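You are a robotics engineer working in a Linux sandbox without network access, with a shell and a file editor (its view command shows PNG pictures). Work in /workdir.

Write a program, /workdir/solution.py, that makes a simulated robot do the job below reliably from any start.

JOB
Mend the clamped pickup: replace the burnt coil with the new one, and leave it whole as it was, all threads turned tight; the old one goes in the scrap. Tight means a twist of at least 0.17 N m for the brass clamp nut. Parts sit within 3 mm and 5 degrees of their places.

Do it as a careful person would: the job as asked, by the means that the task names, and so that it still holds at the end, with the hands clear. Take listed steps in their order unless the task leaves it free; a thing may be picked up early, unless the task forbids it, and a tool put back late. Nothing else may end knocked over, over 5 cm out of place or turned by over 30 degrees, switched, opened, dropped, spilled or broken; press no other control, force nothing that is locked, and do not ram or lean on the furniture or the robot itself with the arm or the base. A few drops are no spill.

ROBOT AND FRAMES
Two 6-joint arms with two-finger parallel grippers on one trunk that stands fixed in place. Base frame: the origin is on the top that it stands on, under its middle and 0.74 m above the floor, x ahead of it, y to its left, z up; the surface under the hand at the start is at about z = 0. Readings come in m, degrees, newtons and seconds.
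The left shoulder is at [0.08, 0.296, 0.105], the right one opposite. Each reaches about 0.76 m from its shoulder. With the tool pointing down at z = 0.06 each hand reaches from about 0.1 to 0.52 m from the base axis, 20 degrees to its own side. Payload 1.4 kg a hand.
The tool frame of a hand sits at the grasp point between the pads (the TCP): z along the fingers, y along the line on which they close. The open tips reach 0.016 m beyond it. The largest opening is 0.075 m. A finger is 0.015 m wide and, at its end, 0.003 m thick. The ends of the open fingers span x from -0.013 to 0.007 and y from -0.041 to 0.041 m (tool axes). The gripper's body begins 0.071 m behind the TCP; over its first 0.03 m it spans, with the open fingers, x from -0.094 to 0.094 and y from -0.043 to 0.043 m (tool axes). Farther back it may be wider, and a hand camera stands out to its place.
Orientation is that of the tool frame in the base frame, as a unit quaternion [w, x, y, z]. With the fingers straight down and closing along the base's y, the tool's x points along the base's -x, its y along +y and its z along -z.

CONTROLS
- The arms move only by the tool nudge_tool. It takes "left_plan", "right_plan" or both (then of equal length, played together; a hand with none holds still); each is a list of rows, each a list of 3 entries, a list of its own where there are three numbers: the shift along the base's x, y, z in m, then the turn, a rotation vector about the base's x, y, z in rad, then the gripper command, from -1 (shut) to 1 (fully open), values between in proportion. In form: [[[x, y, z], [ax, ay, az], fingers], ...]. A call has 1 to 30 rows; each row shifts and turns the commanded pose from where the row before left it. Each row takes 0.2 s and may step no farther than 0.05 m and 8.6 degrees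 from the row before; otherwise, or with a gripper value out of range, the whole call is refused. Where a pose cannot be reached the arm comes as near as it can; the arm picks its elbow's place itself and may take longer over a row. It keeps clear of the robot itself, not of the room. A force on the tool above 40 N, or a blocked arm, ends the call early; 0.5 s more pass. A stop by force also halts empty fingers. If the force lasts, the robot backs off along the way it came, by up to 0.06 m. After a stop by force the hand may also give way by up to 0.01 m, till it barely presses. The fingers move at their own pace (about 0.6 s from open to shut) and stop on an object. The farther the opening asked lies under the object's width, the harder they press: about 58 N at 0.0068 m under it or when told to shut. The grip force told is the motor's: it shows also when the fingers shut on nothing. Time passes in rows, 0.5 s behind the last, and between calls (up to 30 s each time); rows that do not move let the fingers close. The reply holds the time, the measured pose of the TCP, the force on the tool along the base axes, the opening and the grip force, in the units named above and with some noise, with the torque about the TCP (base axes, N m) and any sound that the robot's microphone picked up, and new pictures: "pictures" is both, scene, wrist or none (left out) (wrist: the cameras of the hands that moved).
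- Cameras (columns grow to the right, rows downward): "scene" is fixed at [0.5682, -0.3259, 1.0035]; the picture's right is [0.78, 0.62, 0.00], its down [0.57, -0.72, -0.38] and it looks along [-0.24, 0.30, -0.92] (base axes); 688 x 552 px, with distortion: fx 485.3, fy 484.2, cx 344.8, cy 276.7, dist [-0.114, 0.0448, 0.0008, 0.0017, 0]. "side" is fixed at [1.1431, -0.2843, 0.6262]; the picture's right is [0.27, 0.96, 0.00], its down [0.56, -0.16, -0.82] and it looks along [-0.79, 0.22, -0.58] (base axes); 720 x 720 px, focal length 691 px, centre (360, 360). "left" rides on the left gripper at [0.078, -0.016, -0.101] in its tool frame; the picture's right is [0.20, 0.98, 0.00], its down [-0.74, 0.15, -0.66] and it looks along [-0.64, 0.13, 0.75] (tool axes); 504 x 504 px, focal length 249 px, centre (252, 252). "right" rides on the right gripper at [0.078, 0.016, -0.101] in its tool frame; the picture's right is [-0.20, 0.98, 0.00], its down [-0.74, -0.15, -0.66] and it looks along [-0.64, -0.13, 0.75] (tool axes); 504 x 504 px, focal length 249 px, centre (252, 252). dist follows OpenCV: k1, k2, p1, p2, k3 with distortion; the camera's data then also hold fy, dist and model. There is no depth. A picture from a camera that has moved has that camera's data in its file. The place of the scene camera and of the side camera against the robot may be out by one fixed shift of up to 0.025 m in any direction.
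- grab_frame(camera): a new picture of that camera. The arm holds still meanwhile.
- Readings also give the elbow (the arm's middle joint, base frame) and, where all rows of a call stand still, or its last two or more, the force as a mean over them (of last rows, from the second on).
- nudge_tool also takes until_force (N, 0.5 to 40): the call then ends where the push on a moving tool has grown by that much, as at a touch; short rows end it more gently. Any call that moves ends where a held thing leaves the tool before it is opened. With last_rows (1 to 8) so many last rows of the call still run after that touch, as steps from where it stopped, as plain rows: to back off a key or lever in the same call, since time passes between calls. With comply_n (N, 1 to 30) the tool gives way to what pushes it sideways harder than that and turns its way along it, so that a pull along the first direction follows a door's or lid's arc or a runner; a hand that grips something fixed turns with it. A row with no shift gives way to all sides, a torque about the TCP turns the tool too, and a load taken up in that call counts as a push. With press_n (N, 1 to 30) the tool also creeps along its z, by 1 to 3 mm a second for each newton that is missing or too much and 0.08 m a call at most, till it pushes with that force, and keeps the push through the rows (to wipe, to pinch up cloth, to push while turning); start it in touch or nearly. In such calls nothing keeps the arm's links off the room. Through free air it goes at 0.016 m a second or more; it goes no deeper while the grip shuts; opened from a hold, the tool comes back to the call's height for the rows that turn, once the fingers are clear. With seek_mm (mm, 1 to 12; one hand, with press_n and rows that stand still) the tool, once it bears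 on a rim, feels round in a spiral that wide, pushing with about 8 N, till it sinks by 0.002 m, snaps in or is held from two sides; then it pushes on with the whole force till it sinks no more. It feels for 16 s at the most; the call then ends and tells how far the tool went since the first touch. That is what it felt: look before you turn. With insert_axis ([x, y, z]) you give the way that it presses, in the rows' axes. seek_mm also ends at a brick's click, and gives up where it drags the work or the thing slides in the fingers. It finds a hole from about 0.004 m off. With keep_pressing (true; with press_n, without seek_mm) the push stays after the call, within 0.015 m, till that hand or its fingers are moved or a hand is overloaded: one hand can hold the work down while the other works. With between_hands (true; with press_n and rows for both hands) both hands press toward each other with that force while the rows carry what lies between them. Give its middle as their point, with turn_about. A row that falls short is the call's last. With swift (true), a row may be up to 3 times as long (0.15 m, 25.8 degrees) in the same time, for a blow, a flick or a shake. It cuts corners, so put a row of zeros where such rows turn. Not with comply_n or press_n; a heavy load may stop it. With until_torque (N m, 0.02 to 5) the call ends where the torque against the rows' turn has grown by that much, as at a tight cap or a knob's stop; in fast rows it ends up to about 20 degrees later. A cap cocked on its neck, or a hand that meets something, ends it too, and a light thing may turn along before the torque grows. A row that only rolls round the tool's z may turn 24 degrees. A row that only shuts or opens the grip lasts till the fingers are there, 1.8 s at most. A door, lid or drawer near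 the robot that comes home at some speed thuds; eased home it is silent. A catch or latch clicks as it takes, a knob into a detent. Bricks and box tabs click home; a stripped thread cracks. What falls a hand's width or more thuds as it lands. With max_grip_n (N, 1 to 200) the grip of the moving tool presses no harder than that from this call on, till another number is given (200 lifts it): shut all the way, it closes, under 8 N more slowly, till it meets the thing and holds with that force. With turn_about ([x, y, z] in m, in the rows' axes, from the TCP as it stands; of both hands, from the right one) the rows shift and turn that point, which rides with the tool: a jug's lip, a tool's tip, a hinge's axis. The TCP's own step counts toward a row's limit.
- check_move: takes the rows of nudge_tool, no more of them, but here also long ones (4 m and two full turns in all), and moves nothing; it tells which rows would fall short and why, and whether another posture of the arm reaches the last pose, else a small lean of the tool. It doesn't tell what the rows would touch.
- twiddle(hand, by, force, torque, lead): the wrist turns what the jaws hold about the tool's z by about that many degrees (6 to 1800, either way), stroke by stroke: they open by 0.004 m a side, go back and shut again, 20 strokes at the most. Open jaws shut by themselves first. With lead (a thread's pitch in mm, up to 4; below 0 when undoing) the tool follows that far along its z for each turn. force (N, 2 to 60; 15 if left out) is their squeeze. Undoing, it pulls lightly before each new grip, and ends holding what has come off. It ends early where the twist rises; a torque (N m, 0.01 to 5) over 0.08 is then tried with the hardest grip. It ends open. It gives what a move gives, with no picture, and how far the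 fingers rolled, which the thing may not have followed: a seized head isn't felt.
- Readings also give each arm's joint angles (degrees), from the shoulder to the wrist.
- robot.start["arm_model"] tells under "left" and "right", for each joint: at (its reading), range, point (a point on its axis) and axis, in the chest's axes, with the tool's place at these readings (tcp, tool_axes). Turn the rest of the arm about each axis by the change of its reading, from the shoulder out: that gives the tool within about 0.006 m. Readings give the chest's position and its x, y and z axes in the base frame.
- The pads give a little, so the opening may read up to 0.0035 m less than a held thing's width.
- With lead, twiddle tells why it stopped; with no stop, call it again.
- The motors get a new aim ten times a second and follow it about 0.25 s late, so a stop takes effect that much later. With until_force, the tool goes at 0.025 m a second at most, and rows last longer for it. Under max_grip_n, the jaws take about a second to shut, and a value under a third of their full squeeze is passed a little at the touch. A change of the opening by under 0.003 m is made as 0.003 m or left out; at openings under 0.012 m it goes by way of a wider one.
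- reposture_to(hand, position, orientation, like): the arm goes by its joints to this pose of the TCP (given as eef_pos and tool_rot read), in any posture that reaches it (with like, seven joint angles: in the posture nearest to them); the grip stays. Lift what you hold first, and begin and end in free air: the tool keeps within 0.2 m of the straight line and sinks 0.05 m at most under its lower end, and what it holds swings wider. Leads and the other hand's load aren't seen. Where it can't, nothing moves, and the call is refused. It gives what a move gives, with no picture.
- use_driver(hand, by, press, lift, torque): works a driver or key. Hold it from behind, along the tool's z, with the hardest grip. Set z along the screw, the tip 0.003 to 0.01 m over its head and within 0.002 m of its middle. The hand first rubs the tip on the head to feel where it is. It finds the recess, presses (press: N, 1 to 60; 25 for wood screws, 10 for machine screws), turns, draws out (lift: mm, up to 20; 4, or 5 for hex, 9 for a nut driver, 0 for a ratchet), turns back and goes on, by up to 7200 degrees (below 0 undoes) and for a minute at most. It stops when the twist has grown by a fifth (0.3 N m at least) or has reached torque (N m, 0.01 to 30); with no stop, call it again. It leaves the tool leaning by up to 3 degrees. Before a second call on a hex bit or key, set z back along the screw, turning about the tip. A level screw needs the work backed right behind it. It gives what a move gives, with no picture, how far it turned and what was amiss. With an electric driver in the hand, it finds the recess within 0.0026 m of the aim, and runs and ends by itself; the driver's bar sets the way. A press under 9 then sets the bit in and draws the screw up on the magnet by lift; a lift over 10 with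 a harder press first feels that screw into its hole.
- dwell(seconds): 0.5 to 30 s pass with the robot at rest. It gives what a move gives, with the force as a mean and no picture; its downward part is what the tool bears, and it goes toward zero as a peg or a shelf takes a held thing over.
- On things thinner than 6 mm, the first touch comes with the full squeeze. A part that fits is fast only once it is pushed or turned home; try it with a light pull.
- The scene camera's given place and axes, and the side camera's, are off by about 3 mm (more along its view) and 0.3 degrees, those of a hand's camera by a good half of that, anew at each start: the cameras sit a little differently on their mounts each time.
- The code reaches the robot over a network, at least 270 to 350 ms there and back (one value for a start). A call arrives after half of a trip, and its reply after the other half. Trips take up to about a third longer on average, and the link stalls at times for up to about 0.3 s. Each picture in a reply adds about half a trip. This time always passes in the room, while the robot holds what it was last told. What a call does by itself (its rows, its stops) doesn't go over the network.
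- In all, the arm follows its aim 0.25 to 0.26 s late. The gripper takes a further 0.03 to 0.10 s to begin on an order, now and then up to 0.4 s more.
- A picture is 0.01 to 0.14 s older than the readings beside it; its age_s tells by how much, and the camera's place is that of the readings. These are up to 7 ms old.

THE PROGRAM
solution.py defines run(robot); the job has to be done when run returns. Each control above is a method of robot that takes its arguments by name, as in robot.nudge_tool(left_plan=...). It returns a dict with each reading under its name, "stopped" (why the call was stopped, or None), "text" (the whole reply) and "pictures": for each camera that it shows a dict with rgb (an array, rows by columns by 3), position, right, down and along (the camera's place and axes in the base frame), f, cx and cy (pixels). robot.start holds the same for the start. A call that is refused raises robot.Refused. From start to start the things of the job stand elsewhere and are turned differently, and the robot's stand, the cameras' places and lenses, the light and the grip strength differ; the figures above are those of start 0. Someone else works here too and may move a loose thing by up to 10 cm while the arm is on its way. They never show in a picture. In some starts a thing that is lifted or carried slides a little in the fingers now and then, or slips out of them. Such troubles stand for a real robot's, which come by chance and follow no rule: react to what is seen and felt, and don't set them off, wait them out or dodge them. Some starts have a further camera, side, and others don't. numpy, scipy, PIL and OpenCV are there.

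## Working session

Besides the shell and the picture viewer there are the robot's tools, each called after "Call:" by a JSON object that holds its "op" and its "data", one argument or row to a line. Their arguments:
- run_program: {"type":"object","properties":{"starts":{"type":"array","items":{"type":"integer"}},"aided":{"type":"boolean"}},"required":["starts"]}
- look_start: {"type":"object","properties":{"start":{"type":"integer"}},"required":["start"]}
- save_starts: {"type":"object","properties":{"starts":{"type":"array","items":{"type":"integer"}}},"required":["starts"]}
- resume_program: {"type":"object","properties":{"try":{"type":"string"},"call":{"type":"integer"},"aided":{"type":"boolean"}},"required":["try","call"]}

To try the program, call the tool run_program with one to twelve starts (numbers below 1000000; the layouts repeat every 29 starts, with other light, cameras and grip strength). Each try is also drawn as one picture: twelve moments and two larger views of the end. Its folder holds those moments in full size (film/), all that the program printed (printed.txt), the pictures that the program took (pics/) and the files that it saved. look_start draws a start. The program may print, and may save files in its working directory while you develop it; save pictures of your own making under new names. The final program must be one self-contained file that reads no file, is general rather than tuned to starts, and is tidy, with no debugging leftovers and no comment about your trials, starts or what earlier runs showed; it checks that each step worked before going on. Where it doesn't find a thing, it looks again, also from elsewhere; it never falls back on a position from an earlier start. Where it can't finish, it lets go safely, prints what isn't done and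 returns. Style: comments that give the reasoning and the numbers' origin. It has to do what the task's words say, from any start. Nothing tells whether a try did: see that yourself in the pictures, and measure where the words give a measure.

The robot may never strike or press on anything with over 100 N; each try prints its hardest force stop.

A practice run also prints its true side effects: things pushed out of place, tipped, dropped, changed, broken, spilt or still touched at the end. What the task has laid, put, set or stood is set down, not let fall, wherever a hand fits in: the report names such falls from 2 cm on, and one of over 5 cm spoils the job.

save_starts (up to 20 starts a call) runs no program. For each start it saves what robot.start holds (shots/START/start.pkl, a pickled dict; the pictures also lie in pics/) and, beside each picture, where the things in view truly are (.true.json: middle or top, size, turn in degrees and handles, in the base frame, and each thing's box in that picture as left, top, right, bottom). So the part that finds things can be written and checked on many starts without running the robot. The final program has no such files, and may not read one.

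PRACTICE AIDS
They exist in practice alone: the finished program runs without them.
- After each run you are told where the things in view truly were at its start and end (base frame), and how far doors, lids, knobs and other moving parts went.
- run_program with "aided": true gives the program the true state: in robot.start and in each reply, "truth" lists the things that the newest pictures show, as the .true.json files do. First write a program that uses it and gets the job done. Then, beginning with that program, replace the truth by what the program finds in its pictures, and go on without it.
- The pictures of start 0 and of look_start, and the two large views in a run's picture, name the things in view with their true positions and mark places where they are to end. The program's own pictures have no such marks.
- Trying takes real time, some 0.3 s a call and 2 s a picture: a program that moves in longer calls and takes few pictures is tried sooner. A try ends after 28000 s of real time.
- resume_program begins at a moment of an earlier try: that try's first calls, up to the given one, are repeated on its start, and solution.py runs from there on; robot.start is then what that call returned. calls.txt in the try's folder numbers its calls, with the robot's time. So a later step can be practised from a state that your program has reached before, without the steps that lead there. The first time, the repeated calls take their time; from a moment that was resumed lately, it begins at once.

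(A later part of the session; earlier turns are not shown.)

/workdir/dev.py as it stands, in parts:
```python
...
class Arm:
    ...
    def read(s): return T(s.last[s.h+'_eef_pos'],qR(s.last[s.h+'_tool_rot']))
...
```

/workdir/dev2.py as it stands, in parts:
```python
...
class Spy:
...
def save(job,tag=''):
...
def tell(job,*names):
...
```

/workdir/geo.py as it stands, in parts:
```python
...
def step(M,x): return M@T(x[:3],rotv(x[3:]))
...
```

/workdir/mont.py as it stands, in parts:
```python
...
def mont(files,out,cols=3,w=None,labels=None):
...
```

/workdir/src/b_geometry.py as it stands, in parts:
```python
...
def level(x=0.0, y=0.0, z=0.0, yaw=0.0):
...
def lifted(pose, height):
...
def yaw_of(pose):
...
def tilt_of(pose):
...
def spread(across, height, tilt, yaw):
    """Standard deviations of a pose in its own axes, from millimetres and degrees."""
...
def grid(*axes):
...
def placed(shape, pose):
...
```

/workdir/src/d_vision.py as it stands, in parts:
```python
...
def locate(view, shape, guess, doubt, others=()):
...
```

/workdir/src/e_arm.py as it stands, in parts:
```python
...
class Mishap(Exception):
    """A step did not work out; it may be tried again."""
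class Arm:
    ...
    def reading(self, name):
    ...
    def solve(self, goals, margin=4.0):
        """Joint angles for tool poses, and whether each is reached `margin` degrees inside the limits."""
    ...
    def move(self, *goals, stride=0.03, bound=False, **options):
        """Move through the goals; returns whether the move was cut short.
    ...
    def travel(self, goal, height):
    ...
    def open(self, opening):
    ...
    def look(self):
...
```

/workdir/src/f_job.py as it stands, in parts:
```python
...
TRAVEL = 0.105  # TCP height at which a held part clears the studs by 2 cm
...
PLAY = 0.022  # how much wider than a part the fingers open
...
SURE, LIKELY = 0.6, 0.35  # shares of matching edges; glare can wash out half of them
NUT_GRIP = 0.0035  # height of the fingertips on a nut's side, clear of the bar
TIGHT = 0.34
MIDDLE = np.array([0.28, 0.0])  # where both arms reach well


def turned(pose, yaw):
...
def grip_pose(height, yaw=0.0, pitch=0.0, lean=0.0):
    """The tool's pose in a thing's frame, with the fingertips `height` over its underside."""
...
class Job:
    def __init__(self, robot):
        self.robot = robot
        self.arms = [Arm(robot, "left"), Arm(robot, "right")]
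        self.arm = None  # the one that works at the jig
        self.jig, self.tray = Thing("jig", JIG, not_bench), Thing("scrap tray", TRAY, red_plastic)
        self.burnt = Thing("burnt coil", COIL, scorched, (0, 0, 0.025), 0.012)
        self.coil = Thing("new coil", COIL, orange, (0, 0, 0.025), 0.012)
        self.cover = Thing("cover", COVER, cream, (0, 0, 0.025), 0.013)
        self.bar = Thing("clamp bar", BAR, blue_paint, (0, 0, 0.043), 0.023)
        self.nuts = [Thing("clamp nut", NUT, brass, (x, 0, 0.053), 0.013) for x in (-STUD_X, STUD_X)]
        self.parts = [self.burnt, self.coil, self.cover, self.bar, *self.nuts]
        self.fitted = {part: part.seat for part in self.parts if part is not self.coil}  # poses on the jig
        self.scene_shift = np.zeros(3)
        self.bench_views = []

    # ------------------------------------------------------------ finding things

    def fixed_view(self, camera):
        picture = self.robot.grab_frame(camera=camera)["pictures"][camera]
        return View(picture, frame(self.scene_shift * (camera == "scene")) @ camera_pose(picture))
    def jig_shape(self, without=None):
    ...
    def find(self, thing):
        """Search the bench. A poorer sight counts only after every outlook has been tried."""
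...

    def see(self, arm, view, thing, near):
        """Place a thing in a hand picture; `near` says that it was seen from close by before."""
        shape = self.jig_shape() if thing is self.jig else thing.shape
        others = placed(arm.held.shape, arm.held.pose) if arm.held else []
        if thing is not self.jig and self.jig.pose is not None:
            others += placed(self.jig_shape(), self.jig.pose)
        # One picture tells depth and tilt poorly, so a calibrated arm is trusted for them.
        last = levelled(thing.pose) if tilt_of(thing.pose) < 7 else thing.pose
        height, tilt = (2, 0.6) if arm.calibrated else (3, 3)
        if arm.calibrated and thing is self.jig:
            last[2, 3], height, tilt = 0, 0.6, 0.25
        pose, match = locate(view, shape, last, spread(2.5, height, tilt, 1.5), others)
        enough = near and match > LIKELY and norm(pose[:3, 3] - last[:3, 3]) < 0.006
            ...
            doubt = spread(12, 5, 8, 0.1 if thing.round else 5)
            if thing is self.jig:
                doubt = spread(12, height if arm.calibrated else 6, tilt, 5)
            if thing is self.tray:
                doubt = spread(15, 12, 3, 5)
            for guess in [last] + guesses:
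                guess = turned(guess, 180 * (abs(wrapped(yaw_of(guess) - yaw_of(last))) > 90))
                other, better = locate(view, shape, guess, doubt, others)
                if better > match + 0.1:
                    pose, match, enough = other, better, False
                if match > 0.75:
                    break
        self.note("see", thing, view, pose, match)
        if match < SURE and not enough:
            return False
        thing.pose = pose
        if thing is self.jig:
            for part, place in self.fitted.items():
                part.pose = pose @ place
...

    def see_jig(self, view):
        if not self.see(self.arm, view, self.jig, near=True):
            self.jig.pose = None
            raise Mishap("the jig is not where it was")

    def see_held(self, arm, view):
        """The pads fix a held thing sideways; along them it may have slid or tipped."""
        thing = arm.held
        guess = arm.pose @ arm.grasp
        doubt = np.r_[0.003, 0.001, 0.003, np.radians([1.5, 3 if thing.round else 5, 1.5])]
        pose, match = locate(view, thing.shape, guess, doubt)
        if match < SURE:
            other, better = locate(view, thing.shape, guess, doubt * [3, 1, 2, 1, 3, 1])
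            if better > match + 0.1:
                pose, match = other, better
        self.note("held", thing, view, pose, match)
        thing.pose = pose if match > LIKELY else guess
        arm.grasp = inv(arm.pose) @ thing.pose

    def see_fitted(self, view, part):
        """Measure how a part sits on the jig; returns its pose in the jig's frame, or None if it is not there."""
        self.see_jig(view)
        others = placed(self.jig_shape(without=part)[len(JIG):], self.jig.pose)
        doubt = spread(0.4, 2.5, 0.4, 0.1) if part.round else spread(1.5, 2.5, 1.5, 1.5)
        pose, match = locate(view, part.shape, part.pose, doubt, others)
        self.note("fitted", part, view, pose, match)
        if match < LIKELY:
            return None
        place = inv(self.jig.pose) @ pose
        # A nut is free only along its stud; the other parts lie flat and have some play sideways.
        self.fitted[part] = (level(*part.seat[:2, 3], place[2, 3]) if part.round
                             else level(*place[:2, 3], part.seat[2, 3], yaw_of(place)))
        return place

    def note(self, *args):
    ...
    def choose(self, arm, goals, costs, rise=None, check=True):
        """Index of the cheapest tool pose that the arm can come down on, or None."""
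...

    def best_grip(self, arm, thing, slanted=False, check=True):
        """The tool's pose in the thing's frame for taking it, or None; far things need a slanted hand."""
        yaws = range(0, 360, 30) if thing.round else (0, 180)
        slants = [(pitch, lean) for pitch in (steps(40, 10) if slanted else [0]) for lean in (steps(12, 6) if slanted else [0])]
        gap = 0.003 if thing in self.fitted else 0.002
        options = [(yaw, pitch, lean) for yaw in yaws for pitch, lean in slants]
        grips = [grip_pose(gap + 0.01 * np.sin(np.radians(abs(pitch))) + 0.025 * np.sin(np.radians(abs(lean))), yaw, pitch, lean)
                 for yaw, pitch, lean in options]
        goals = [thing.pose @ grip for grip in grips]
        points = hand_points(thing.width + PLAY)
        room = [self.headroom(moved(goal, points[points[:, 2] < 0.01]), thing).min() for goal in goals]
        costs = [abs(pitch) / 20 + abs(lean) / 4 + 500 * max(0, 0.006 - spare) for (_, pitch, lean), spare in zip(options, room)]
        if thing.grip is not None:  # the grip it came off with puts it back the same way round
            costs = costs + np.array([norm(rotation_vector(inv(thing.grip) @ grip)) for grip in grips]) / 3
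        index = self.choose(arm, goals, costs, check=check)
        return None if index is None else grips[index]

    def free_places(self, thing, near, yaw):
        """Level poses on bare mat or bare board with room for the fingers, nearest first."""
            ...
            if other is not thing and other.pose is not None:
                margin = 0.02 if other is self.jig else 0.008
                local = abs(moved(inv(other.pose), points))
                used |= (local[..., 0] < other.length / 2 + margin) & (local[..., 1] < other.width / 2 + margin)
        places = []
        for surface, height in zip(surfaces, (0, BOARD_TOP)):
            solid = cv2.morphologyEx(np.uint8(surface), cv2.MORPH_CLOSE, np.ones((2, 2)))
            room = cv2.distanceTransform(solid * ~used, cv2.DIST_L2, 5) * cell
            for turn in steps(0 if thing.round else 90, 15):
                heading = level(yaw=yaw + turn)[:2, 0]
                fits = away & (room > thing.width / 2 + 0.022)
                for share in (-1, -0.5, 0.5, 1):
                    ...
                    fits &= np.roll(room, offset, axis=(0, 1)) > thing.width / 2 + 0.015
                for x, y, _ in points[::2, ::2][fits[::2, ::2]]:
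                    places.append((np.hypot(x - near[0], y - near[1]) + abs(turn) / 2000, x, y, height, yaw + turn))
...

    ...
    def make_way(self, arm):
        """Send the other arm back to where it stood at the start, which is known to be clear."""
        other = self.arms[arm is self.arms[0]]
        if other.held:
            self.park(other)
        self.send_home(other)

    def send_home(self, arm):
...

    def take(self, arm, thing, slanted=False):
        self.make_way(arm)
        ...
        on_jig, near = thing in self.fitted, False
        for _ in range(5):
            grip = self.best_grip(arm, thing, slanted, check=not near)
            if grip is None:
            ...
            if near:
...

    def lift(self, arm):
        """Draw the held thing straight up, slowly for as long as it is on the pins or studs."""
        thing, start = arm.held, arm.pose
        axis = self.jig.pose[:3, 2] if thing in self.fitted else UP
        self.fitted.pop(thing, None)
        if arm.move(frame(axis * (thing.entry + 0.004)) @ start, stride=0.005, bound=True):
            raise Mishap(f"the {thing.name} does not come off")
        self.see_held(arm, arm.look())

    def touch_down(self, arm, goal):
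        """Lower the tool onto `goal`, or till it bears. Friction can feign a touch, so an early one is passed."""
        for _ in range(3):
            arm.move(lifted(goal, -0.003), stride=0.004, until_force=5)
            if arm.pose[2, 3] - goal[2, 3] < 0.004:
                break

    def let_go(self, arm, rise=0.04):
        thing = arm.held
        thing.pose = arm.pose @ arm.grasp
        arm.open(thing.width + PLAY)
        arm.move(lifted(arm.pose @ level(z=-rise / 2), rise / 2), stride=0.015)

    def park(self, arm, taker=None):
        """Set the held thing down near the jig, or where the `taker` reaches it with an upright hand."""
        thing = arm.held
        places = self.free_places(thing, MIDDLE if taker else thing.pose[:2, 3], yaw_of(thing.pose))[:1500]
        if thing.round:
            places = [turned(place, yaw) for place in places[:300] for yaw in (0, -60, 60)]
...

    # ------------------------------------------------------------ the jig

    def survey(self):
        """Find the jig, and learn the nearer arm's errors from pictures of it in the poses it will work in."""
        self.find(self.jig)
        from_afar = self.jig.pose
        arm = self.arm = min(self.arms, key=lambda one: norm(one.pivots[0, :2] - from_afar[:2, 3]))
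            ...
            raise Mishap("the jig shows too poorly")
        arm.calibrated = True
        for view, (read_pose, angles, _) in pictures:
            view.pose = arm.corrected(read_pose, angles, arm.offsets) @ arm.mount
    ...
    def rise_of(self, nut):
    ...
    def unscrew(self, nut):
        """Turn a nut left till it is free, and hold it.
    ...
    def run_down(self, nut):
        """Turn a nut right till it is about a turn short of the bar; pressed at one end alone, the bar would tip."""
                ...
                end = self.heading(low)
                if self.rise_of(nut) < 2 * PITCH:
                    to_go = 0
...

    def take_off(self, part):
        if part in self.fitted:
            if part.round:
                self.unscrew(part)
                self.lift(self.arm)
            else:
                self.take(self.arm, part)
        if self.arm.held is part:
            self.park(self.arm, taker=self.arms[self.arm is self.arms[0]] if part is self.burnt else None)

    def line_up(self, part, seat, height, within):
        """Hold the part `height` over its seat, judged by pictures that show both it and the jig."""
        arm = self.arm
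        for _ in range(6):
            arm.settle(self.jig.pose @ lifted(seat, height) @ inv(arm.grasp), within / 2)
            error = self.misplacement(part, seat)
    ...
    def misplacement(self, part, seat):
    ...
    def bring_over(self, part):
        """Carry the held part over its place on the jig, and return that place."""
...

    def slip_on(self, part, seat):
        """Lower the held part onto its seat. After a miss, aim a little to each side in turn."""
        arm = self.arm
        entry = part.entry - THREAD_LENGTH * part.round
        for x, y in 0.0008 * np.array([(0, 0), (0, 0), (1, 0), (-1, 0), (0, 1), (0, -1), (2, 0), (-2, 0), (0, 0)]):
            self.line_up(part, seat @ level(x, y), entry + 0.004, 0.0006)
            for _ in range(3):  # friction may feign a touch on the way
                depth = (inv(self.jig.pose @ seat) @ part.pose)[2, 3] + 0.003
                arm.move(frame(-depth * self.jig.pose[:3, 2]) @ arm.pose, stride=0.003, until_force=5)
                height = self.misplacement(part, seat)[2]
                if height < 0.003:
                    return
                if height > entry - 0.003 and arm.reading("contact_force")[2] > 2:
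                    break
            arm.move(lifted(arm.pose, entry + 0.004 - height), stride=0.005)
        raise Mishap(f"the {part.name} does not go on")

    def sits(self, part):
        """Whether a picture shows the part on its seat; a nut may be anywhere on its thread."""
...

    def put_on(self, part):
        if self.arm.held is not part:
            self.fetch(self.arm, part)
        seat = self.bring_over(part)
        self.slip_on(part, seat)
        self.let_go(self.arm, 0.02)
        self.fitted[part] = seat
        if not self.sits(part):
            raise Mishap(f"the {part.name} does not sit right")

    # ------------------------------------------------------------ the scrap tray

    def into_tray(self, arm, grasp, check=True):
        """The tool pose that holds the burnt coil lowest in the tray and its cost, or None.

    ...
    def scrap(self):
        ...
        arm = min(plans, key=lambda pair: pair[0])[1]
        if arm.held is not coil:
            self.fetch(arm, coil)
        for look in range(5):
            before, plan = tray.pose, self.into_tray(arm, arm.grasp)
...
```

```bash
cd /workdir; grep -n "===" runs/015_start17/log.txt runs/015_start2/log.txt | cut -c1-80 | head -30; awk '/=== state 265/{f=1} /=== state 361/{f=0} f' runs/015_start17/log.txt | grep -vE "see jig|travel|check" | cut -c1-150 | grep -E "error|slip_on<|truth|===" | head -70
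```

```text
runs/015_start17/log.txt:19:=== state 22 surveyed
runs/015_start17/log.txt:118:=== state 108 off clamp nut
runs/015_start17/log.txt:238:=== state 212 off clamp nut
runs/015_start17/log.txt:256:=== state 230 off clamp bar
runs/015_start17/log.txt:273:=== state 247 off cover
runs/015_start17/log.txt:293:=== state 265 off burnt coil
runs/015_start17/log.txt:339:=== state 297 on new coil
runs/015_start17/log.txt:383:=== state 329 on cover
runs/015_start17/log.txt:427:=== state 361 on clamp bar
runs/015_start17/log.txt:474:=== state 393 on clamp nut
runs/015_start17/log.txt:567:=== state 460 down clamp nut
runs/015_start17/log.txt:607:=== state 489 on clamp nut
runs/015_start2/log.txt:19:=== state 22 surveyed
runs/015_start2/log.txt:126:=== state 116 off clamp nut
runs/015_start2/log.txt:231:=== state 207 off clamp nut
runs/015_start2/log.txt:248:=== state 224 off clamp bar
runs/015_start2/log.txt:266:=== state 242 off cover
runs/015_start2/log.txt:289:=== state 263 off burnt coil
runs/015_start2/log.txt:321:=== state 285 on new coil
runs/015_start2/log.txt:428:=== state 360 on cover
runs/015_start2/log.txt:480:=== state 398 on clamp bar
runs/015_start2/log.txt:544:=== state 441 on clamp nut
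runs/015_start2/log.txt:631:=== state 504 down clamp nut
runs/015_start2/log.txt:662:=== state 526 on clamp nut
runs/015_start2/log.txt:740:=== state 582 down clamp nut
runs/015_start2/log.txt:1020:=== state 844 tight
=== state 265 off burnt coil
      error [ 0.4 -0.5 55.   0.2  0.1 -0.5]
      error [-2.2 -0.3 16.  -0.1  0.2 -0.1]
      error [ 0.6 -0.8 15.5 -0.  -0.1 -0.1]
      error [ 0.  0. 16.  0. -0. -0.]
[293] slip_on<put_on<run t=674.5 r p=[ 264.7 -178.4   43.8] F=[-1.1, 0.0, 0.8] M=[-0.03, 0.01, 0.02] w=0.0292 j7=45.1 stopped in row 8 (right hand): t
      error [ 0.3  0.4  1.  -0.2 -0.2 -0.1]
      truth potting jig [0.265, -0.18, 0.033] -23.0 0
      truth new coil [0.265, -0.18, 0.032] 157.0 0
      truth burnt coil [0.286, 0.037, 0.007] -8.0 0
      truth coil board [0.528, 0.004, 0.005] 1.0 0
=== state 297 on new coil
      error [-1.  -0.2 53.2 -0.2 -0.9 -0.6]
      error [ 1.3 -1.3 19.1  0.3 -1.1  0.5]
      error [-1.5  0.8 15.  -0.2  0.8 -0.4]
      error [-0.   0.5 17.1  0.  -0.  -0. ]
[325] slip_on<put_on<run t=713.8 r p=[ 263.7 -178.2   42.7] F=[-0.8, -0.1, 0.5] M=[0.04, 0.0, 0.01] w=0.0371 j7=45.7 stopped in row 8 (right hand): th
      error [ 0.8  0.6  1.6 -0.2  1.2 -0.1]
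      truth potting jig [0.265, -0.18, 0.033] -23.0 0
      truth cream pickup cover [0.264, -0.18, 0.034] -23.0 0
=== state 329 on cover
      error [-2.5  2.1 38.6 -0.6 -1.  -1. ]
      error [-0.7  0.2 26.9  0.2  0.   0. ]
      error [-0.  -0.5 26.8  0.   0.3  0.2]
      error [-0.4  0.4 27.3 -0.1 -0.1  0. ]
[357] slip_on<put_on<run t=752.7 r p=[ 263.7 -177.5   59.6] F=[-2.2, -0.4, 1.4] M=[-0.03, -0.1, 0.0] w=0.0214 j7=45.6 stopped in row 12 (right hand): 
      error [ 0.2  0.1 -0.3  0.2  0.1  0.2]
      truth potting jig [0.265, -0.18, 0.033] -23.0 0
      truth blue clamp bar [0.265, -0.18, 0.048] -23.0 0
```

```bash
cd /workdir; awk '/=== state 285/{f=1} /=== state 360/{f=0} f' runs/015_start2/log.txt | grep -E "error|slip_on<put|held" | grep -v "settle" | cut -c1-125 | head -44; ls runs/015_start2/dbg | grep -E "^03[0-2].*held"
```

```text
   [295] held cover 0.88 at [382.3 179.4  15.6] yaw 46.0 tilt 0.1
   [298] held cover 0.85 at [290.1 218.9  80.3] yaw 61.3 tilt 1.6
      error [-1.4  1.2 55.9  0.  -1.4 -0. ]
   [303] held cover 0.87 at [292.4 219.5  43. ] yaw 61.2 tilt 0.6
      error [ 1.9 -0.9 18.  -0.  -0.4 -0. ]
   [308] held cover 0.86 at [290.4 217.9  42.1] yaw 61.1 tilt 1.0
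      error [-0.6  0.2 17.3  0.2  1.  -0.1]
   [313] held cover 0.91 at [290.4 217.6  42.2] yaw 61.3 tilt 1.1
      error [-1.7 -0.4 17.5  0.3  1.2 -0.1]
   [318] held cover 0.87 at [290.4 220.4  41. ] yaw 61.7 tilt 0.8
      error [ 0.9  1.2 16.1  0.2 -0.7  0.4]
   [323] held cover 0.86 at [291.9 219.2  41.4] yaw 61.4 tilt 1.9
      error [ 1.5 -0.6 16.5 -0.4 -1.7  0.1]
   [328] held cover 0.85 at [289.9 217.7  42.1] yaw 61.2 tilt 1.1
      error [-1.8  0.1 17.8  0.4  1.3  0.1]
[329] slip_on<put_on<run t=710.1 l p=[301.5 211.8  58.3] F=[-1.6, 1.0, 0.0] M=[0.0, 0.0, -0.02] w=0.037 j7=69.8 stopped in ro
   [330] held cover 0.89 at [289.3 216.3  40.9] yaw 60.9 tilt 2.1
      error [-3.   0.1 16.2 -0.   2.2 -0.4]
[331] slip_on<put_on<run t=712.2 l p=[301.4 211.8  58.2] F=[-1.8, 0.2, 0.1] M=[-0.03, 0.04, -0.01] w=0.037 j7=69.8 stopped in
   [332] held cover 0.91 at [289.1 216.1  41. ] yaw 60.9 tilt 2.3
      error [-3.1  0.2 16.3 -0.2  2.4 -0.4]
[333] slip_on<put_on<run t=714.3 l p=[301.  211.7  58.2] F=[-2.2, 0.4, -0.8] M=[-0.04, 0.03, 0.01] w=0.037 j7=69.8 stopped in
   [334] held cover 0.90 at [288.8 216.2  40.8] yaw 61.0 tilt 1.9
      error [-2.9  0.5 16.1 -0.1  1.9 -0.3]
[335] slip_on<put_on<run t=716.3 l p=[301.1 212.2  58.4] F=[1.3, -0.6, -0.2] M=[0.01, 0.0, 0.01] w=0.037 j7=69.8
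   [340] held cover 0.86 at [291.7 219.9  40.3] yaw 62.1 tilt 2.4
      error [ 1.7 -0.2 15.7 -0.1 -2.3  0.8]
   [345] held cover 0.81 at [289.5 217.4  42.2] yaw 60.8 tilt 1.1
      error [-1.5  0.3 17.3  0.4  1.1 -0.4]
   [350] held cover 0.89 at [290.  217.8  42.7] yaw 61.2 tilt 0.8
      error [-0.8  0.4 17.8  0.3  0.8 -0. ]
   [355] held cover 0.93 at [290.5 219.2  42.4] yaw 61.3 tilt 0.5
      error [-0.2  0.1 18.4  0.6  0.4  0. ]
[356] slip_on<put_on<run t=742.1 l p=[301.6 213.6  44.6] F=[-0.6, -0.3, 1.9] M=[0.06, -0.01, 0.03] w=0.037 j7=70.4 stopped in
   [357] held cover 0.85 at [290.2 220.   25.8] yaw 61.6 tilt 1.5
      error [ 1.   1.2  0.4 -0.1 -1.2  0.3]
0303_held_cover.jpg
0308_held_cover.jpg
0313_held_cover.jpg
0318_held_cover.jpg
0323_held_cover.jpg
0328_held_cover.jpg
```

```bash
cd /workdir; awk '/=== state 285/{f=1} /=== state 360/{f=0} f' runs/015_start2/log.txt | grep -E "see jig" | cut -c1-125 | head -9; python -c "
import cv2,numpy as np
fs=['0313','0323','0328','0332']
ims=[cv2.imread(f'runs/015_start2/dbg/{f}_held_cover.jpg')[250:760,250:850] for f in fs]
cv2.imwrite('v/a.png',np.vstack([np.hstack(ims[:2]),np.hstack(ims[2:])]))"
```

```text
   [298] see jig 0.87 at [292.  219.8  -0.6] yaw 61.4 tilt 0.2
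   [303] see jig 0.93 at [290.7 218.4  -0. ] yaw 61.3 tilt 0.2
   [308] see jig 0.90 at [290.9 218.3  -0.2] yaw 61.3 tilt 0.0
   [313] see jig 0.84 at [290.9 219.4  -0.4] yaw 61.4 tilt 0.1
   [318] see jig 0.88 at [291.1 219.1  -0.1] yaw 61.3 tilt 0.2
   [323] see jig 0.88 at [290.7 218.3  -0.1] yaw 61.3 tilt 0.1
   [328] see jig 0.83 at [291.  219.4  -0.7] yaw 61.1 tilt 0.3
   [330] see jig 0.88 at [290.9 218.9  -0.3] yaw 61.3 tilt 0.1
   [332] see jig 0.90 at [290.8 218.8  -0.3] yaw 61.4 tilt 0.1
```

View /workdir/v/a.png

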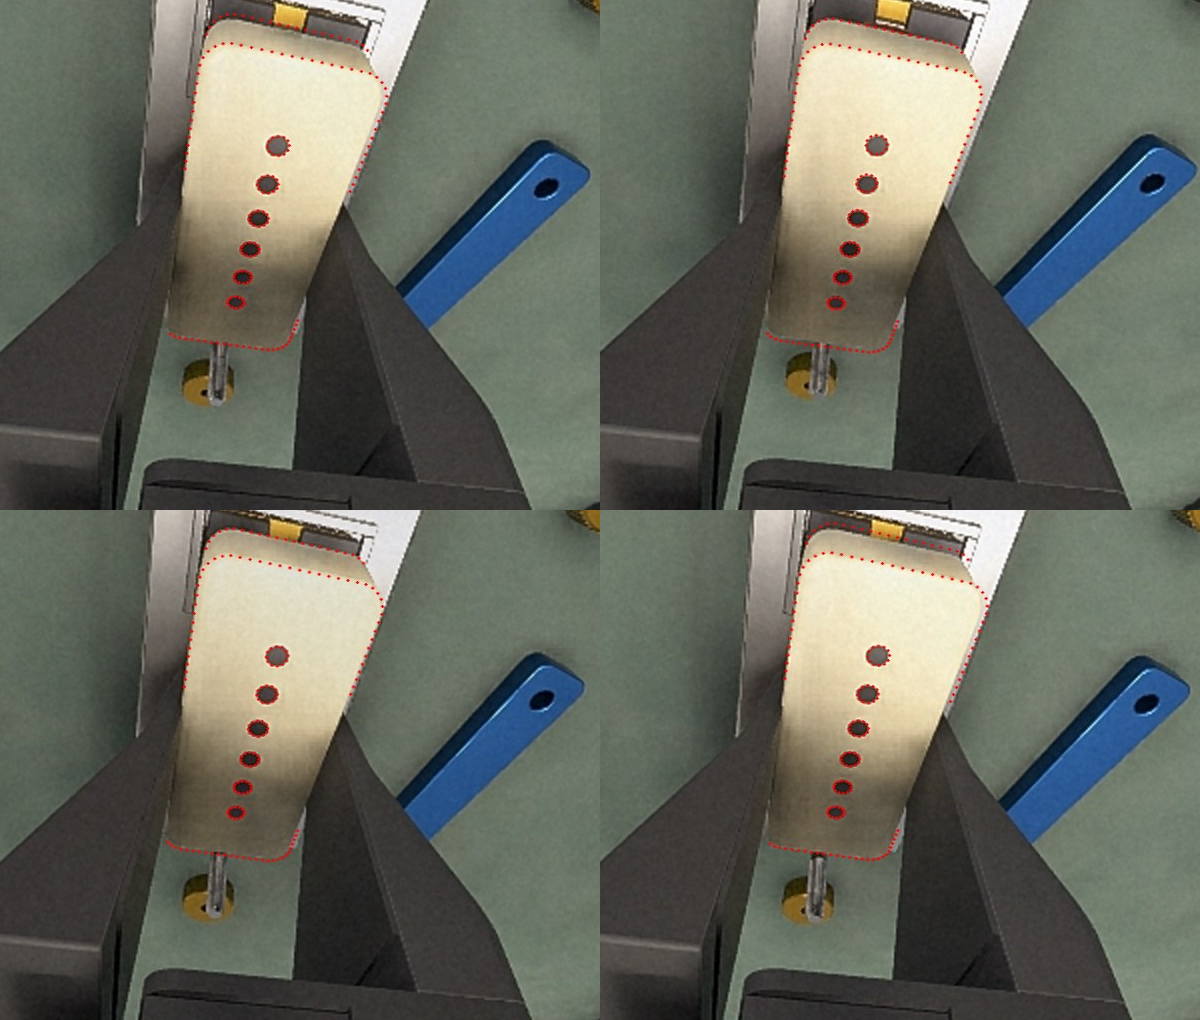

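```bash
cd /workdir; tail -7 runs/015_start0/log.txt | cut -c1-170; f=$(ls runs/015_start0/dbg/*see_newcoil* | tail -1); echo $f; python -c "
from mont import mont
import glob
mont(['$f']+sorted(glob.glob('runs/015_start2/dbg/*see_burntcoil*'))[-1:],'v/a.png',2,700)"; tail -5 runs/015_start2/log.txt | cut -c1-170
```

```text
      truth potting jig [0.134, -0.131, 0.033] -43.0 0
      truth new coil [0.555, -0.064, 0.016] 44.0 0
      truth burnt coil [0.294, -0.006, 0.007] -73.0 0
      truth coil board [0.456, -0.003, 0.005] 9.0 0
=== state 402 off burnt coil
[404] travel<take<fetch t=809.2 r p=[551.5 -59.4  78. ] F=[3.1, 1.3, 0.9] M=[-0.05, 0.03, 0.03] w=0.0522 j7=-16.6
   [405] see new coil 0.78 at [547.4 -78.5  16.5] yaw 51.4 tilt 36.9
runs/015_start0/dbg/0405_see_newcoil.jpg
      truth brass clamp nut [0.272, 0.163, 0.058] 28.0 0
=== state 844 tight
[846] travel<send_home<make_way t=1637.0 l p=[396.4 295.1 120.6] F=[-1.6, -1.0, 0.0] M=[0.0, -0.04, -0.01] w=0.0462 j7=0.4
[848] travel<take<fetch t=1641.8 r p=[288.2  -3.2  82.2] F=[0.7, 1.5, 1.1] M=[-0.04, 0.0, 0.0] w=0.052 j7=18.7
   [849] see burnt coil 0.81 at [303.  -12.9  13.1] yaw 30.1 tilt 5.1
```

View /workdir/v/a.png

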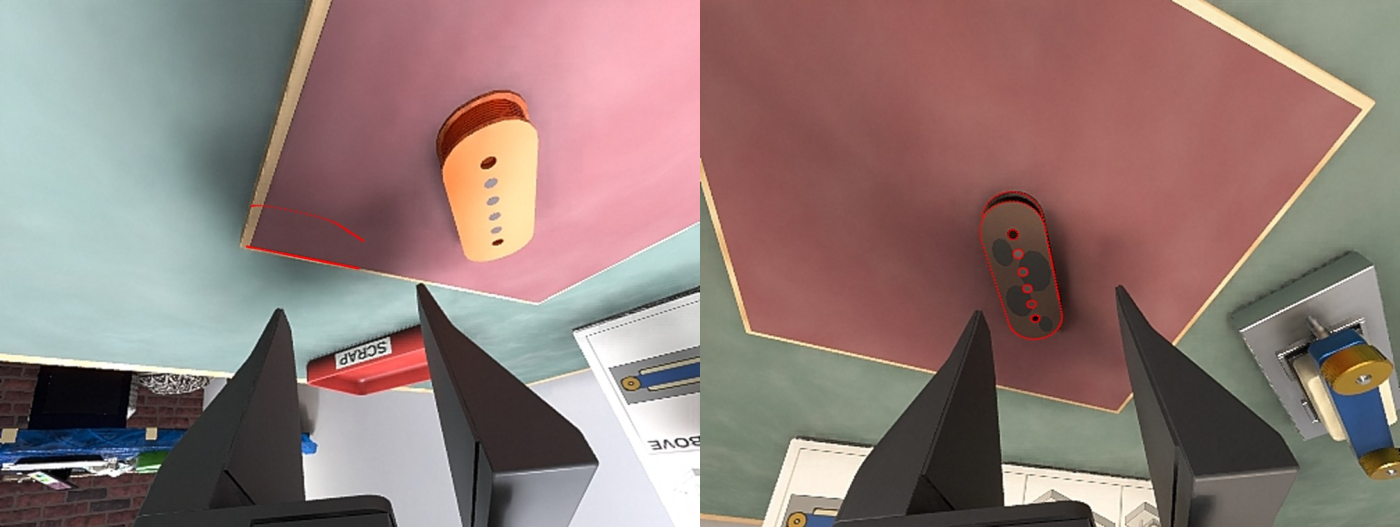

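```bash
cd /workdir; cp -r src src_015; python - <<'EOF'
import re
p='src/f_job.py'; s=open(p).read()
def rep(a,b,n=1):
    global s
    assert s.count(a)==n,(s.count(a),a)
    s=s.replace(a,b)
def between(start,end,new):
    global s
    i=s.index(start); j=s.index(end,i) if end else len(s)
    s=s[:i]+new+s[j:]

rep('''TIGHT = 0.34
MIDDLE = np.array([0.28, 0.0])  # where both arms reach well
''','''TIGHT = 0.34  # N m as read: twice what is asked, as the wrist's friction adds up to 0.1
EASY_REACH = 0.33  # distance from a shoulder at which an upright hand has room to spare
''')
rep('''        self.bench_views = []

''','''        self.bench_views = []

    def other(self, arm):
        return self.arms[arm is self.arms[0]]

''')
rep('''    def see(self, arm, view, thing, near):
        """Place a thing in a hand picture; `near` says that it was seen from close by before."""
        shape = self.jig_shape() if thing is self.jig else thing.shape
        others = placed(arm.held.shape, arm.held.pose) if arm.held else []
''','''    def see(self, arm, view, thing, near, without=None):
        """Place a thing in a hand picture; `near` says that it was seen from close by before."""
        shape = self.jig_shape(without) if thing is self.jig else thing.shape
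        others = [block for part in (arm.held, without) if part for block in placed(part.shape, part.pose)]
''')
rep('''                if better > match + 0.1:
                    pose, match, enough = other, better, False
''','''                if better > match + 0.1 and tilt_of(other) < 28:  # seen edge on, a shape fits any line
                    pose, match, enough = other, better, False
''')
rep('''    def see_jig(self, view):
        if not self.see(self.arm, view, self.jig, near=True):
''','''    def see_jig(self, view, without=None):
        if not self.see(self.arm, view, self.jig, True, without):
''')
between('    def see_held(','    def see_fitted(','''    def see_held(self, arm, view):
        """The pads fix a held thing sideways; along them it may have slid or tipped.

        Edges behind it can draw a fit aside, so only a clearly better one replaces the last.
        """
        thing = arm.held
        pose = last = arm.pose @ arm.grasp
        match = max(fit(view, thing.shape, last, last, spread(0.001, 0.001, 0.001, 0.001), reaches=(2,))[1], LIKELY - 0.1)
        doubt = np.r_[0.003, 0.001, 0.003, np.radians([1.5, 3 if thing.round else 5, 1.5])]
        for widening in (1, np.array([3, 1, 2, 1, 3, 1])):
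            other, better = locate(view, thing.shape, last, doubt * widening)
            if better > match + 0.1:
                pose, match = other, better
            if match > SURE:
                break
        self.note("held", thing, view, pose, match)
        thing.pose, arm.grasp = pose, inv(arm.pose) @ pose

''')
rep('''        self.see_jig(view)
        others = placed(self.jig_shape(without=part)''','''        self.see_jig(view, without=part)
        others = placed(self.jig_shape(without=part)''')
rep('''    def best_grip(self, arm, thing, slanted=False, check=True):
        """The tool's pose in the thing's frame for taking it, or None; far things need a slanted hand."""
        yaws = range(0, 360, 30) if thing.round else (0, 180)
        slants = [(pitch, lean) for pitch in (steps(40, 10) if slanted else [0]) for lean in (steps(12, 6) if slanted else [0])]
        gap = 0.003 if thing in self.fitted else 0.002
        options = [(yaw, pitch, lean) for yaw in yaws for pitch, lean in slants]
''','''    def best_grip(self, arm, thing, check=True):
        """The tool's pose in the thing's frame for taking it, or None; far things need a slanted hand."""
        options = grid(np.arange(0, 360, 30 if thing.round else 180), steps(40, 10), steps(12, 6)).reshape(-1, 3)
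        gap = 0.003 if thing in self.fitted else 0.002
''')
rep('''            for turn in steps(0 if thing.round else 90, 15):''','''            for turn in steps(0 if thing.round else 90, 22.5):''')
rep('''points[::2, ::2][fits[::2, ::2]]''','''points[::3, ::3][fits[::3, ::3]]''')
rep('''        other = self.arms[arm is self.arms[0]]
        if other.held:
            self.park(other)
        self.send_home(other)
''','''        other = self.other(arm)
        if other.held:
            self.park(other, other)
        self.send_home(other)
''')
rep('''    def take(self, arm, thing, slanted=False):''','''    def take(self, arm, thing):''')
rep('''        for _ in range(5):
            grip = self.best_grip(arm, thing, slanted, check=not near)''','''        for _ in range(6):
            grip = self.best_grip(arm, thing, check=not near)''')
between('    def lift(','    def let_go(','''    def lift(self, arm):
        """Draw the held thing straight up, slowly for as long as it is on the pins or studs."""
        thing, start = arm.held, arm.pose
        place = self.fitted.pop(thing, None)
        stuck = arm.move(lifted(start, thing.entry + 0.004), stride=0.005, bound=True)
        view = arm.look()
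        self.see_held(arm, view)
        if place is not None:
            standing = self.jig.pose
            if stuck or not self.see(arm, view, self.jig, near=True) or tilt_of(self.jig.pose) > 2:
                arm.move(start, stride=0.005)  # the jig may have come along: set it back
                arm.open(thing.width + PLAY)
                self.jig.pose, self.fitted[thing] = standing, place
                raise Mishap(f"the {thing.name} did not come off")

    def touch_down(self, arm, goal, snag=0.0, force=6):
        """Lower the tool onto `goal`, or till it bears there or `snag` over it.

        The joints' friction can feign a touch, so a stop anywhere else is passed with more force.
        """
        for more in (0, 3, 6):
            arm.move(lifted(goal, -0.003), stride=0.003, until_force=force + more)
            left = arm.pose[2, 3] - goal[2, 3]
            if left < 0.003 or abs(left - snag) < 0.002:
                break

''')
between('    def park(','    # ------------------------------------------------------------ the jig','''    def park(self, arm, taker):
        """Set the held thing down close by, and if it can be, where the `taker` reaches it with an upright hand."""
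        thing, shoulder = arm.held, taker.pivots[0, :2]
        away = (arm.pose @ arm.grasp)[:2, 3] - shoulder
        places = self.free_places(thing, shoulder + away * min(1, EASY_REACH / norm(away)), yaw_of(thing.pose))[:1800]
        if thing.round:
            places = [turned(place, yaw) for place in places[:300] for yaw in (0, -60, 60)]
        index = None
        if places:
            handy = [taker.solve([place @ grip_pose(0.002, yaw) for place in places], 12)[1] for yaw in (0, 180)]
            costs = np.arange(len(places)) / 100 + 100 * ~(handy[0] | handy[1])
            index = self.choose(arm, [place @ inv(arm.grasp) for place in places], costs)
        if index is None:
            raise Mishap(f"there is no room for the {thing.name}")
        arm.travel(lifted(places[index], 0.025) @ inv(arm.grasp), TRAVEL)
        self.see_held(arm, arm.look())
        self.touch_down(arm, places[index] @ inv(arm.grasp))
        self.let_go(arm)
        if not self.see(arm, arm.look(), thing, near=True):
            thing.pose = None

    def fetch(self, arm, thing):
        """Get a loose thing into a nearly upright hand. One that lies far off is first brought nearer."""
        for _ in range(4):
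            if thing.pose is None:
                self.find(thing)
            helpers = [one for one in (arm, self.other(arm)) if self.best_grip(one, thing, check=False) is not None]
            if not helpers:
                break
            self.take(helpers[0], thing)
            if helpers[0] is arm and tilt_of(arm.grasp) > 165:
                return
            self.park(helpers[0], arm)
        thing.pose = None
        raise Mishap(f"the {thing.name} is out of reach")

''')
rep('''                if self.rise_of(nut) < 2 * PITCH:''','''                if self.rise_of(nut) < 3 * PITCH:''')
between('    def take_off(','    def line_up(','''    def take_off(self, part):
        if part in self.fitted:
            if part.round:
                self.unscrew(part)
                self.lift(self.arm)
            else:
                self.take(self.arm, part)
            self.park(self.arm, self.arm)

''')
between('    def slip_on(','    def sits(','''    def slip_on(self, part, seat):
        """Lower the held part onto its seat. After a miss, aim a little to each side in turn."""
        arm = self.arm
        entry = part.entry - THREAD_LENGTH * part.round
        aims = 0.0008 * np.array([(0, 0), (0, 0), (1, 0), (-1, 0), (0, 1), (0, -1), (2, 0), (-2, 0), (0, 0)])
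        for misses, aim in enumerate(aims):
            self.line_up(part, seat @ level(*aim), entry + 0.0045, 0.001 if part is self.cover else 0.0006)
            height = (inv(self.jig.pose @ seat) @ part.pose)[2, 3]
            self.touch_down(arm, lifted(arm.pose, -height), entry, 6 + misses / 2)
            height = self.misplacement(part, seat)[2]
            if height < 0.003:
                return
            arm.move(lifted(arm.pose, entry + 0.0045 - height), stride=0.005)
        raise Mishap(f"the {part.name} does not go on")

''')
between('    def put_on(','    # ------------------------------------------------------------ the scrap','''    def put_on(self, part):
        if part not in self.fitted:
            self.fetch(self.arm, part)
            seat = self.bring_over(part)
            self.slip_on(part, seat)
            self.let_go(self.arm, 0.02)
            self.fitted[part] = seat
            if not self.sits(part):
                self.strayed = part
                raise Mishap(f"the {part.name} does not sit right")
        if part.round:
            self.run_down(part)

''')
rep('''        if arm.held is not coil:
            self.fetch(arm, coil)
''','''        self.fetch(arm, coil)
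''')
s+='''
    # ------------------------------------------------------------ the whole job

    def clear_hands(self):
        """Let go of what is not being carried, and rise straight up."""
        for arm in self.arms:
            if not arm.held and arm.opening == 0:
                arm.open(max(arm.reading("gripper_width"), NUT[0].size[0]) + PLAY)
            pose = arm.pose
            if pose[2, 3] < TRAVEL - 0.01:
                arm.move(lifted(pose, TRAVEL - pose[2, 3]), stride=0.01)

    def recover(self):
        """After a mishap: get the hands free and empty, and make sure of the jig."""
        self.clear_hands()
        for arm in self.arms:
            if arm.held:
                if self.jig.pose is None:
                    self.find(self.jig)
                    self.surveyed = False
                self.park(arm, arm)

    def attempt(self, step, *parts):
        for tries_left in range(5, -1, -1):
            try:
                if tries_left < 5:
                    self.recover()
                if self.jig.pose is None or not self.surveyed:
                    self.survey()
                return step(*parts)
            except (Mishap, self.robot.Refused) as mishap:
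                self.note("say", "MISHAP", mishap)
                if not tries_left:
                    raise
                print(f"Trying again: {mishap}.")

    def steps(self):
        return [*((f"taking off the {part.name}", self.take_off, part) for part in (*self.nuts, self.bar, self.cover, self.burnt)),
                *((f"fitting the {part.name}", self.put_on, part) for part in (self.coil, self.cover, self.bar, *self.nuts)),
                ("tightening the nuts", self.tighten), ("scrapping the burnt coil", self.scrap)]
'''
rep('''        self.bench_views = []

    def other''','''        self.bench_views = []
        self.surveyed = False

    def other''')
rep('''        self.find(self.jig)
        from_afar''','''        self.surveyed = False
        self.find(self.jig)
        from_afar''')
rep('''        arm.calibrated = True
''','''        self.surveyed = arm.calibrated = True
''')
open(p,'w').write(s)
EOF
cat > solution.py <<'EOF'
import sys;sys.path.insert(0,'/workdir')
from dev2 import *
def run(robot):
    job=Job(Spy(robot))
    for k,(name,step,*parts) in enumerate(job.steps()):
        job.attempt(step,*parts);tell(job,'jig',*[p.name.split()[-1] for p in parts]);save(job,f'{k} {name}')
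    for a in job.arms: job.send_home(a)
    print('done')
EOF
python -c "import dev2"
```

```text
(no output)
```

Call:
{"op": "run_program", "data": {
  "starts": [0,1,5,28],
  "aided": true
}}

```text
start 0: the program crashed; ended at 2081 s after 1467 calls; force stops 0; side effects: pk coil is still touched; picture: runs/016_start0/film.png
truly, at the start (base frame, m): potting jig middle [0.134, -0.131, 0.033], turned -43.0 degrees; magnet plate middle [0.134, -0.131, 0.028], turned -43.0 degrees; new coil middle [0.553, -0.064, 0.016], turned 44.0 degrees; cream pickup cover middle [0.134, -0.131, 0.034], turned -43.0 degrees; blue clamp bar middle [0.134, -0.131, 0.048], turned -43.0 degrees; brass clamp nut middle [0.089, -0.089, 0.059], turned -43.0 degrees; brass clamp nut middle [0.18, -0.173, 0.059], turned -43.0 degrees; scrap top [0.713, 0.106, 0.004], turned -20.0 degrees; pickup leaflet middle [0.381, 0.344, 0.133], turned -3.0 degrees; coil board middle [0.454, -0.003, 0.005], turned 9.0 degrees; scrap tray middle [0.713, 0.106, 0.013], turned -20.0 degrees
truly, at the end (base frame, m): potting jig middle [0.134, -0.131, 0.033], turned -43.0 degrees; magnet plate middle [0.135, -0.131, 0.028], turned -43.0 degrees; new coil middle [0.134, -0.131, 0.045], turned 137.0 degrees; cream pickup cover middle [0.104, 0.032, 0.009], turned -43.0 degrees; blue clamp bar middle [0.239, -0.069, 0.005], turned -66.0 degrees; brass clamp nut middle [0.166, -0.024, 0.006], turned 164.0 degrees; brass clamp nut middle [0.243, -0.219, 0.006], turned -31.0 degrees; burnt coil middle [0.136, -0.131, 0.032], turned -43.0 degrees; scrap top [0.713, 0.106, 0.004], turned -20.0 degrees; pickup leaflet middle [0.381, 0.344, 0.133], turned -3.0 degrees; coil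 board middle [0.454, -0.003, 0.005], turned 9.0 degrees; scrap tray middle [0.713, 0.106, 0.013], turned -20.0 degrees; grey t-shirt middle [-0.206, -0.185, 0.041], its own corners (two of the hem, then the upper outer ends) [[-0.25, -0.321, 0.002], [-0.224, -0.185, 0.001], [-0.129, -0.271, 0.003], [-0.285, -0.255, 0.001]], the middle of its top edge [-0.197, -0.046, 0.009], 13% lying open; blue cloth middle [-0.193, 0.066, 0.019], its own corners [[-0.18, 0.016, 0.001], [-0.105, 0.078, 0.001], [-0.126, 0.085, 0.063], [-0.331, 0.106, 0.001]], 24% lying open
Trying again: the burnt coil slipped out of the fingers.
Trying again: the new coil does not go on.
Trying again: the new coil does not go on.
Trying again: the new coil does not go on.
Trying again: the new coil does not go on.
Trying again: the new coil does not go on.
Traceback (most recent call last):
  File "solution.py", line 6, in run
    job.attempt(step,*parts);tell(job,'jig',*[p.name.split()[-1] for p in parts]);save(job,f'{k} {name}')
    ~~~~~~~~~~~^^^^^^^^^^^^^
  File "/workdir/src/f_job.py", line 721, in attempt
    return step(*parts)
  File "/workdir/src/f_job.py", line 622, in put_on
    self.slip_on(part, seat)
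    ~~~~~~~~~~~~^^^^^^^^^^^^
  File "/workdir/src/f_job.py", line 607, in slip_on
    raise Mishap(f"the {part.name} does not go on")
core.Mishap: the new coil does not go on

start 1: the program ran to its end; ended at 1721 s after 852 calls; force stops 0; side effects: none; picture: runs/016_start1/film.png
truly, at the start (base frame, m): potting jig middle [0.194, 0.048, 0.033], turned -51.0 degrees; magnet plate middle [0.194, 0.048, 0.028], turned -51.0 degrees; new coil middle [0.391, -0.051, 0.013], turned 60.0 degrees; cream pickup cover middle [0.194, 0.048, 0.034], turned -51.0 degrees; blue clamp bar middle [0.194, 0.048, 0.048], turned -51.0 degrees; brass clamp nut middle [0.155, 0.096, 0.059], turned -51.0 degrees; brass clamp nut middle [0.234, 0.0, 0.059], turned -51.0 degrees; scrap top [0.788, 0.058, 0.004], turned 19.0 degrees; pickup leaflet middle [0.367, 0.343, 0.133], turned -1.0 degrees; coil board middle [0.53, -0.005, 0.005], turned 0.0 degrees; scrap tray middle [0.788, 0.058, 0.013], turned 19.0 degrees
truly, at the end (base frame, m): potting jig middle [0.194, 0.048, 0.033], turned -51.0 degrees; magnet plate middle [0.194, 0.048, 0.028], turned -51.0 degrees; new coil middle [0.194, 0.048, 0.031], turned -51.0 degrees; cream pickup cover middle [0.195, 0.048, 0.034], turned -51.0 degrees; blue clamp bar middle [0.193, 0.048, 0.047], turned -51.0 degrees; brass clamp nut middle [0.155, 0.097, 0.058], turned 111.0 degrees; brass clamp nut middle [0.233, 0.0, 0.058], turned 116.0 degrees; burnt coil middle [0.794, 0.036, 0.011], turned -149.0 degrees; scrap top [0.788, 0.058, 0.004], turned 19.0 degrees; pickup leaflet middle [0.367, 0.343, 0.133], turned -1.0 degrees; coil board middle [0.53, -0.005, 0.005], turned 0.0 degrees; scrap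 tray middle [0.788, 0.058, 0.013], turned 19.0 degrees
done

start 5: the program ran to its end; ended at 1681 s after 874 calls; force stops 0; side effects: none; picture: runs/016_start5/film.png
truly, at the start (base frame, m): potting jig middle [0.188, 0.111, 0.033], turned -27.0 degrees; magnet plate middle [0.188, 0.111, 0.028], turned -27.0 degrees; new coil middle [0.276, -0.197, 0.016], turned -12.0 degrees; cream pickup cover middle [0.188, 0.111, 0.034], turned -27.0 degrees; blue clamp bar middle [0.188, 0.111, 0.048], turned -27.0 degrees; brass clamp nut middle [0.133, 0.139, 0.059], turned -27.0 degrees; brass clamp nut middle [0.243, 0.082, 0.059], turned -27.0 degrees; scrap top [0.399, -0.37, 0.004], turned -76.0 degrees; scrap tray middle [0.399, -0.37, 0.013], turned -76.0 degrees; coil board middle [0.301, -0.12, 0.005], turned -94.0 degrees; blue cloth middle [0.366, 0.543, 0.019], its own corners [[0.316, 0.53, 0.001], [0.378, 0.455, 0.001], [0.385, 0.476, 0.063], [0.406, 0.681, 0.001]], 24% lying open; pickup leaflet middle [0.604, 0.07, 0.133], turned -94.0 degrees; grey t-shirt middle [0.115, 0.556, 0.041], its own corners (two of the hem, then the upper outer ends) [[-0.021, 0.6, 0.002], [0.115, 0.574, 0.001], [0.029, 0.479, 0.003], [0.045, 0.635, 0.001]], the middle of its top edge [0.254, 0.547, 0.009], 13% lying open
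truly, at the end (base frame, m): potting jig middle [0.188, 0.114, 0.033], turned -30.0 degrees; magnet plate middle [0.188, 0.114, 0.028], turned -30.0 degrees; cream pickup cover middle [0.186, 0.114, 0.034], turned -30.0 degrees; blue clamp bar middle [0.189, 0.115, 0.047], turned -30.0 degrees; brass clamp nut middle [0.134, 0.145, 0.058], turned 69.0 degrees; brass clamp nut middle [0.242, 0.083, 0.058], turned -102.0 degrees; burnt coil middle [0.4, -0.371, 0.011], turned -70.0 degrees; scrap top [0.399, -0.37, 0.004], turned -76.0 degrees; scrap tray middle [0.399, -0.37, 0.013], turned -76.0 degrees; coil board middle [0.301, -0.12, 0.005], turned -94.0 degrees; blue cloth middle [0.366, 0.543, 0.019], its own corners [[0.316, 0.53, 0.001], [0.378, 0.455, 0.001], [0.385, 0.476, 0.063], [0.406, 0.681, 0.001]], 24% lying open; pickup leaflet middle [0.604, 0.07, 0.133], turned -94.0 degrees; grey t-shirt middle [0.115, 0.556, 0.041], its own corners (two of the hem, then the upper outer ends) [[-0.021, 0.6, 0.002], [0.115, 0.574, 0.001], [0.029, 0.479, 0.003], [0.045, 0.635, 0.001]], the middle of its top edge [0.254, 0.547, 0.009], 13% lying open
done

start 28: the program crashed; ended at 905 s after 540 calls; force stops 0; side effects: none; picture: runs/016_start28/film.png
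truly, at the start (base frame, m): potting jig middle [0.118, -0.15, 0.033], turned 3.0 degrees; magnet plate middle [0.118, -0.15, 0.028], turned 3.0 degrees; new coil middle [0.327, -0.361, 0.016], turned -5.0 degrees; cream pickup cover middle [0.118, -0.15, 0.034], turned 3.0 degrees; blue clamp bar middle [0.118, -0.15, 0.048], turned 3.0 degrees; brass clamp nut middle [0.056, -0.153, 0.059], turned 3.0 degrees; brass clamp nut middle [0.18, -0.147, 0.059], turned 3.0 degrees; scrap top [0.629, -0.359, 0.004], turned -50.0 degrees; coil board middle [0.344, -0.283, 0.005], turned -55.0 degrees; scrap tray middle [0.629, -0.359, 0.013], turned -50.0 degrees; pickup leaflet middle [0.454, 0.077, 0.133], turned -55.0 degrees; blue cloth middle [-0.09, 0.254, 0.019], its own corners [[-0.117, 0.209, 0.001], [-0.019, 0.2, 0.001], [-0.029, 0.22, 0.063], [-0.159, 0.38, 0.001]], 24% lying open
truly, at the end (base frame, m): potting jig middle [0.116, -0.149, 0.033], turned 2.0 degrees; magnet plate middle [0.116, -0.15, 0.028], turned 2.0 degrees; new coil middle [0.116, -0.15, 0.032], turned 2.0 degrees; cream pickup cover middle [0.117, -0.151, 0.034], turned 3.0 degrees; blue clamp bar middle [0.115, -0.149, 0.048], turned 2.0 degrees; brass clamp nut middle [0.064, -0.062, 0.006], turned 20.0 degrees; brass clamp nut middle [0.26, -0.134, 0.006], turned -109.0 degrees; burnt coil middle [0.156, -0.271, 0.007], turned -20.0 degrees; scrap top [0.629, -0.359, 0.004], turned -50.0 degrees; coil board middle [0.344, -0.283, 0.005], turned -55.0 degrees; pickup leaflet middle [0.454, 0.077, 0.133], turned -55.0 degrees; blue cloth middle [-0.09, 0.254, 0.019], its own corners [[-0.117, 0.209, 0.001], [-0.019, 0.2, 0.001], [-0.029, 0.22, 0.063], [-0.159, 0.38, 0.001]],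 24% lying open
Trying again: the clamp nut did not come off.
Trying again: the right hand cannot get at the clamp nut.
Trying again: the right hand cannot get at the clamp nut.
Trying again: the right hand cannot get at the clamp nut.
Trying again: the right hand cannot get at the clamp nut.
Trying again: the right hand cannot get at the clamp nut.
Traceback (most recent call last):
  File "solution.py", line 6, in run
    job.attempt(step,*parts);tell(job,'jig',*[p.name.split()[-1] for p in parts]);save(job,f'{k} {name}')
    ~~~~~~~~~~~^^^^^^^^^^^^^
  File "/workdir/src/f_job.py", line 721, in attempt
    return step(*parts)
  File "/workdir/src/f_job.py", line 620, in put_on
    self.fetch(self.arm, part)
    ~~~~~~~~~~^^^^^^^^^^^^^^^^
  File "/workdir/src/f_job.py", line 370, in fetch
    self.take(helpers[0], thing)
    ~~~~~~~~~^^^^^^^^^^^^^^^^^^^
  File "/workdir/src/f_job.py", line 283, in take
    raise Mishap(f"the {arm.side} hand cannot get at the {thing.name}")
core.Mishap: the right hand cannot get at the clamp nut
```

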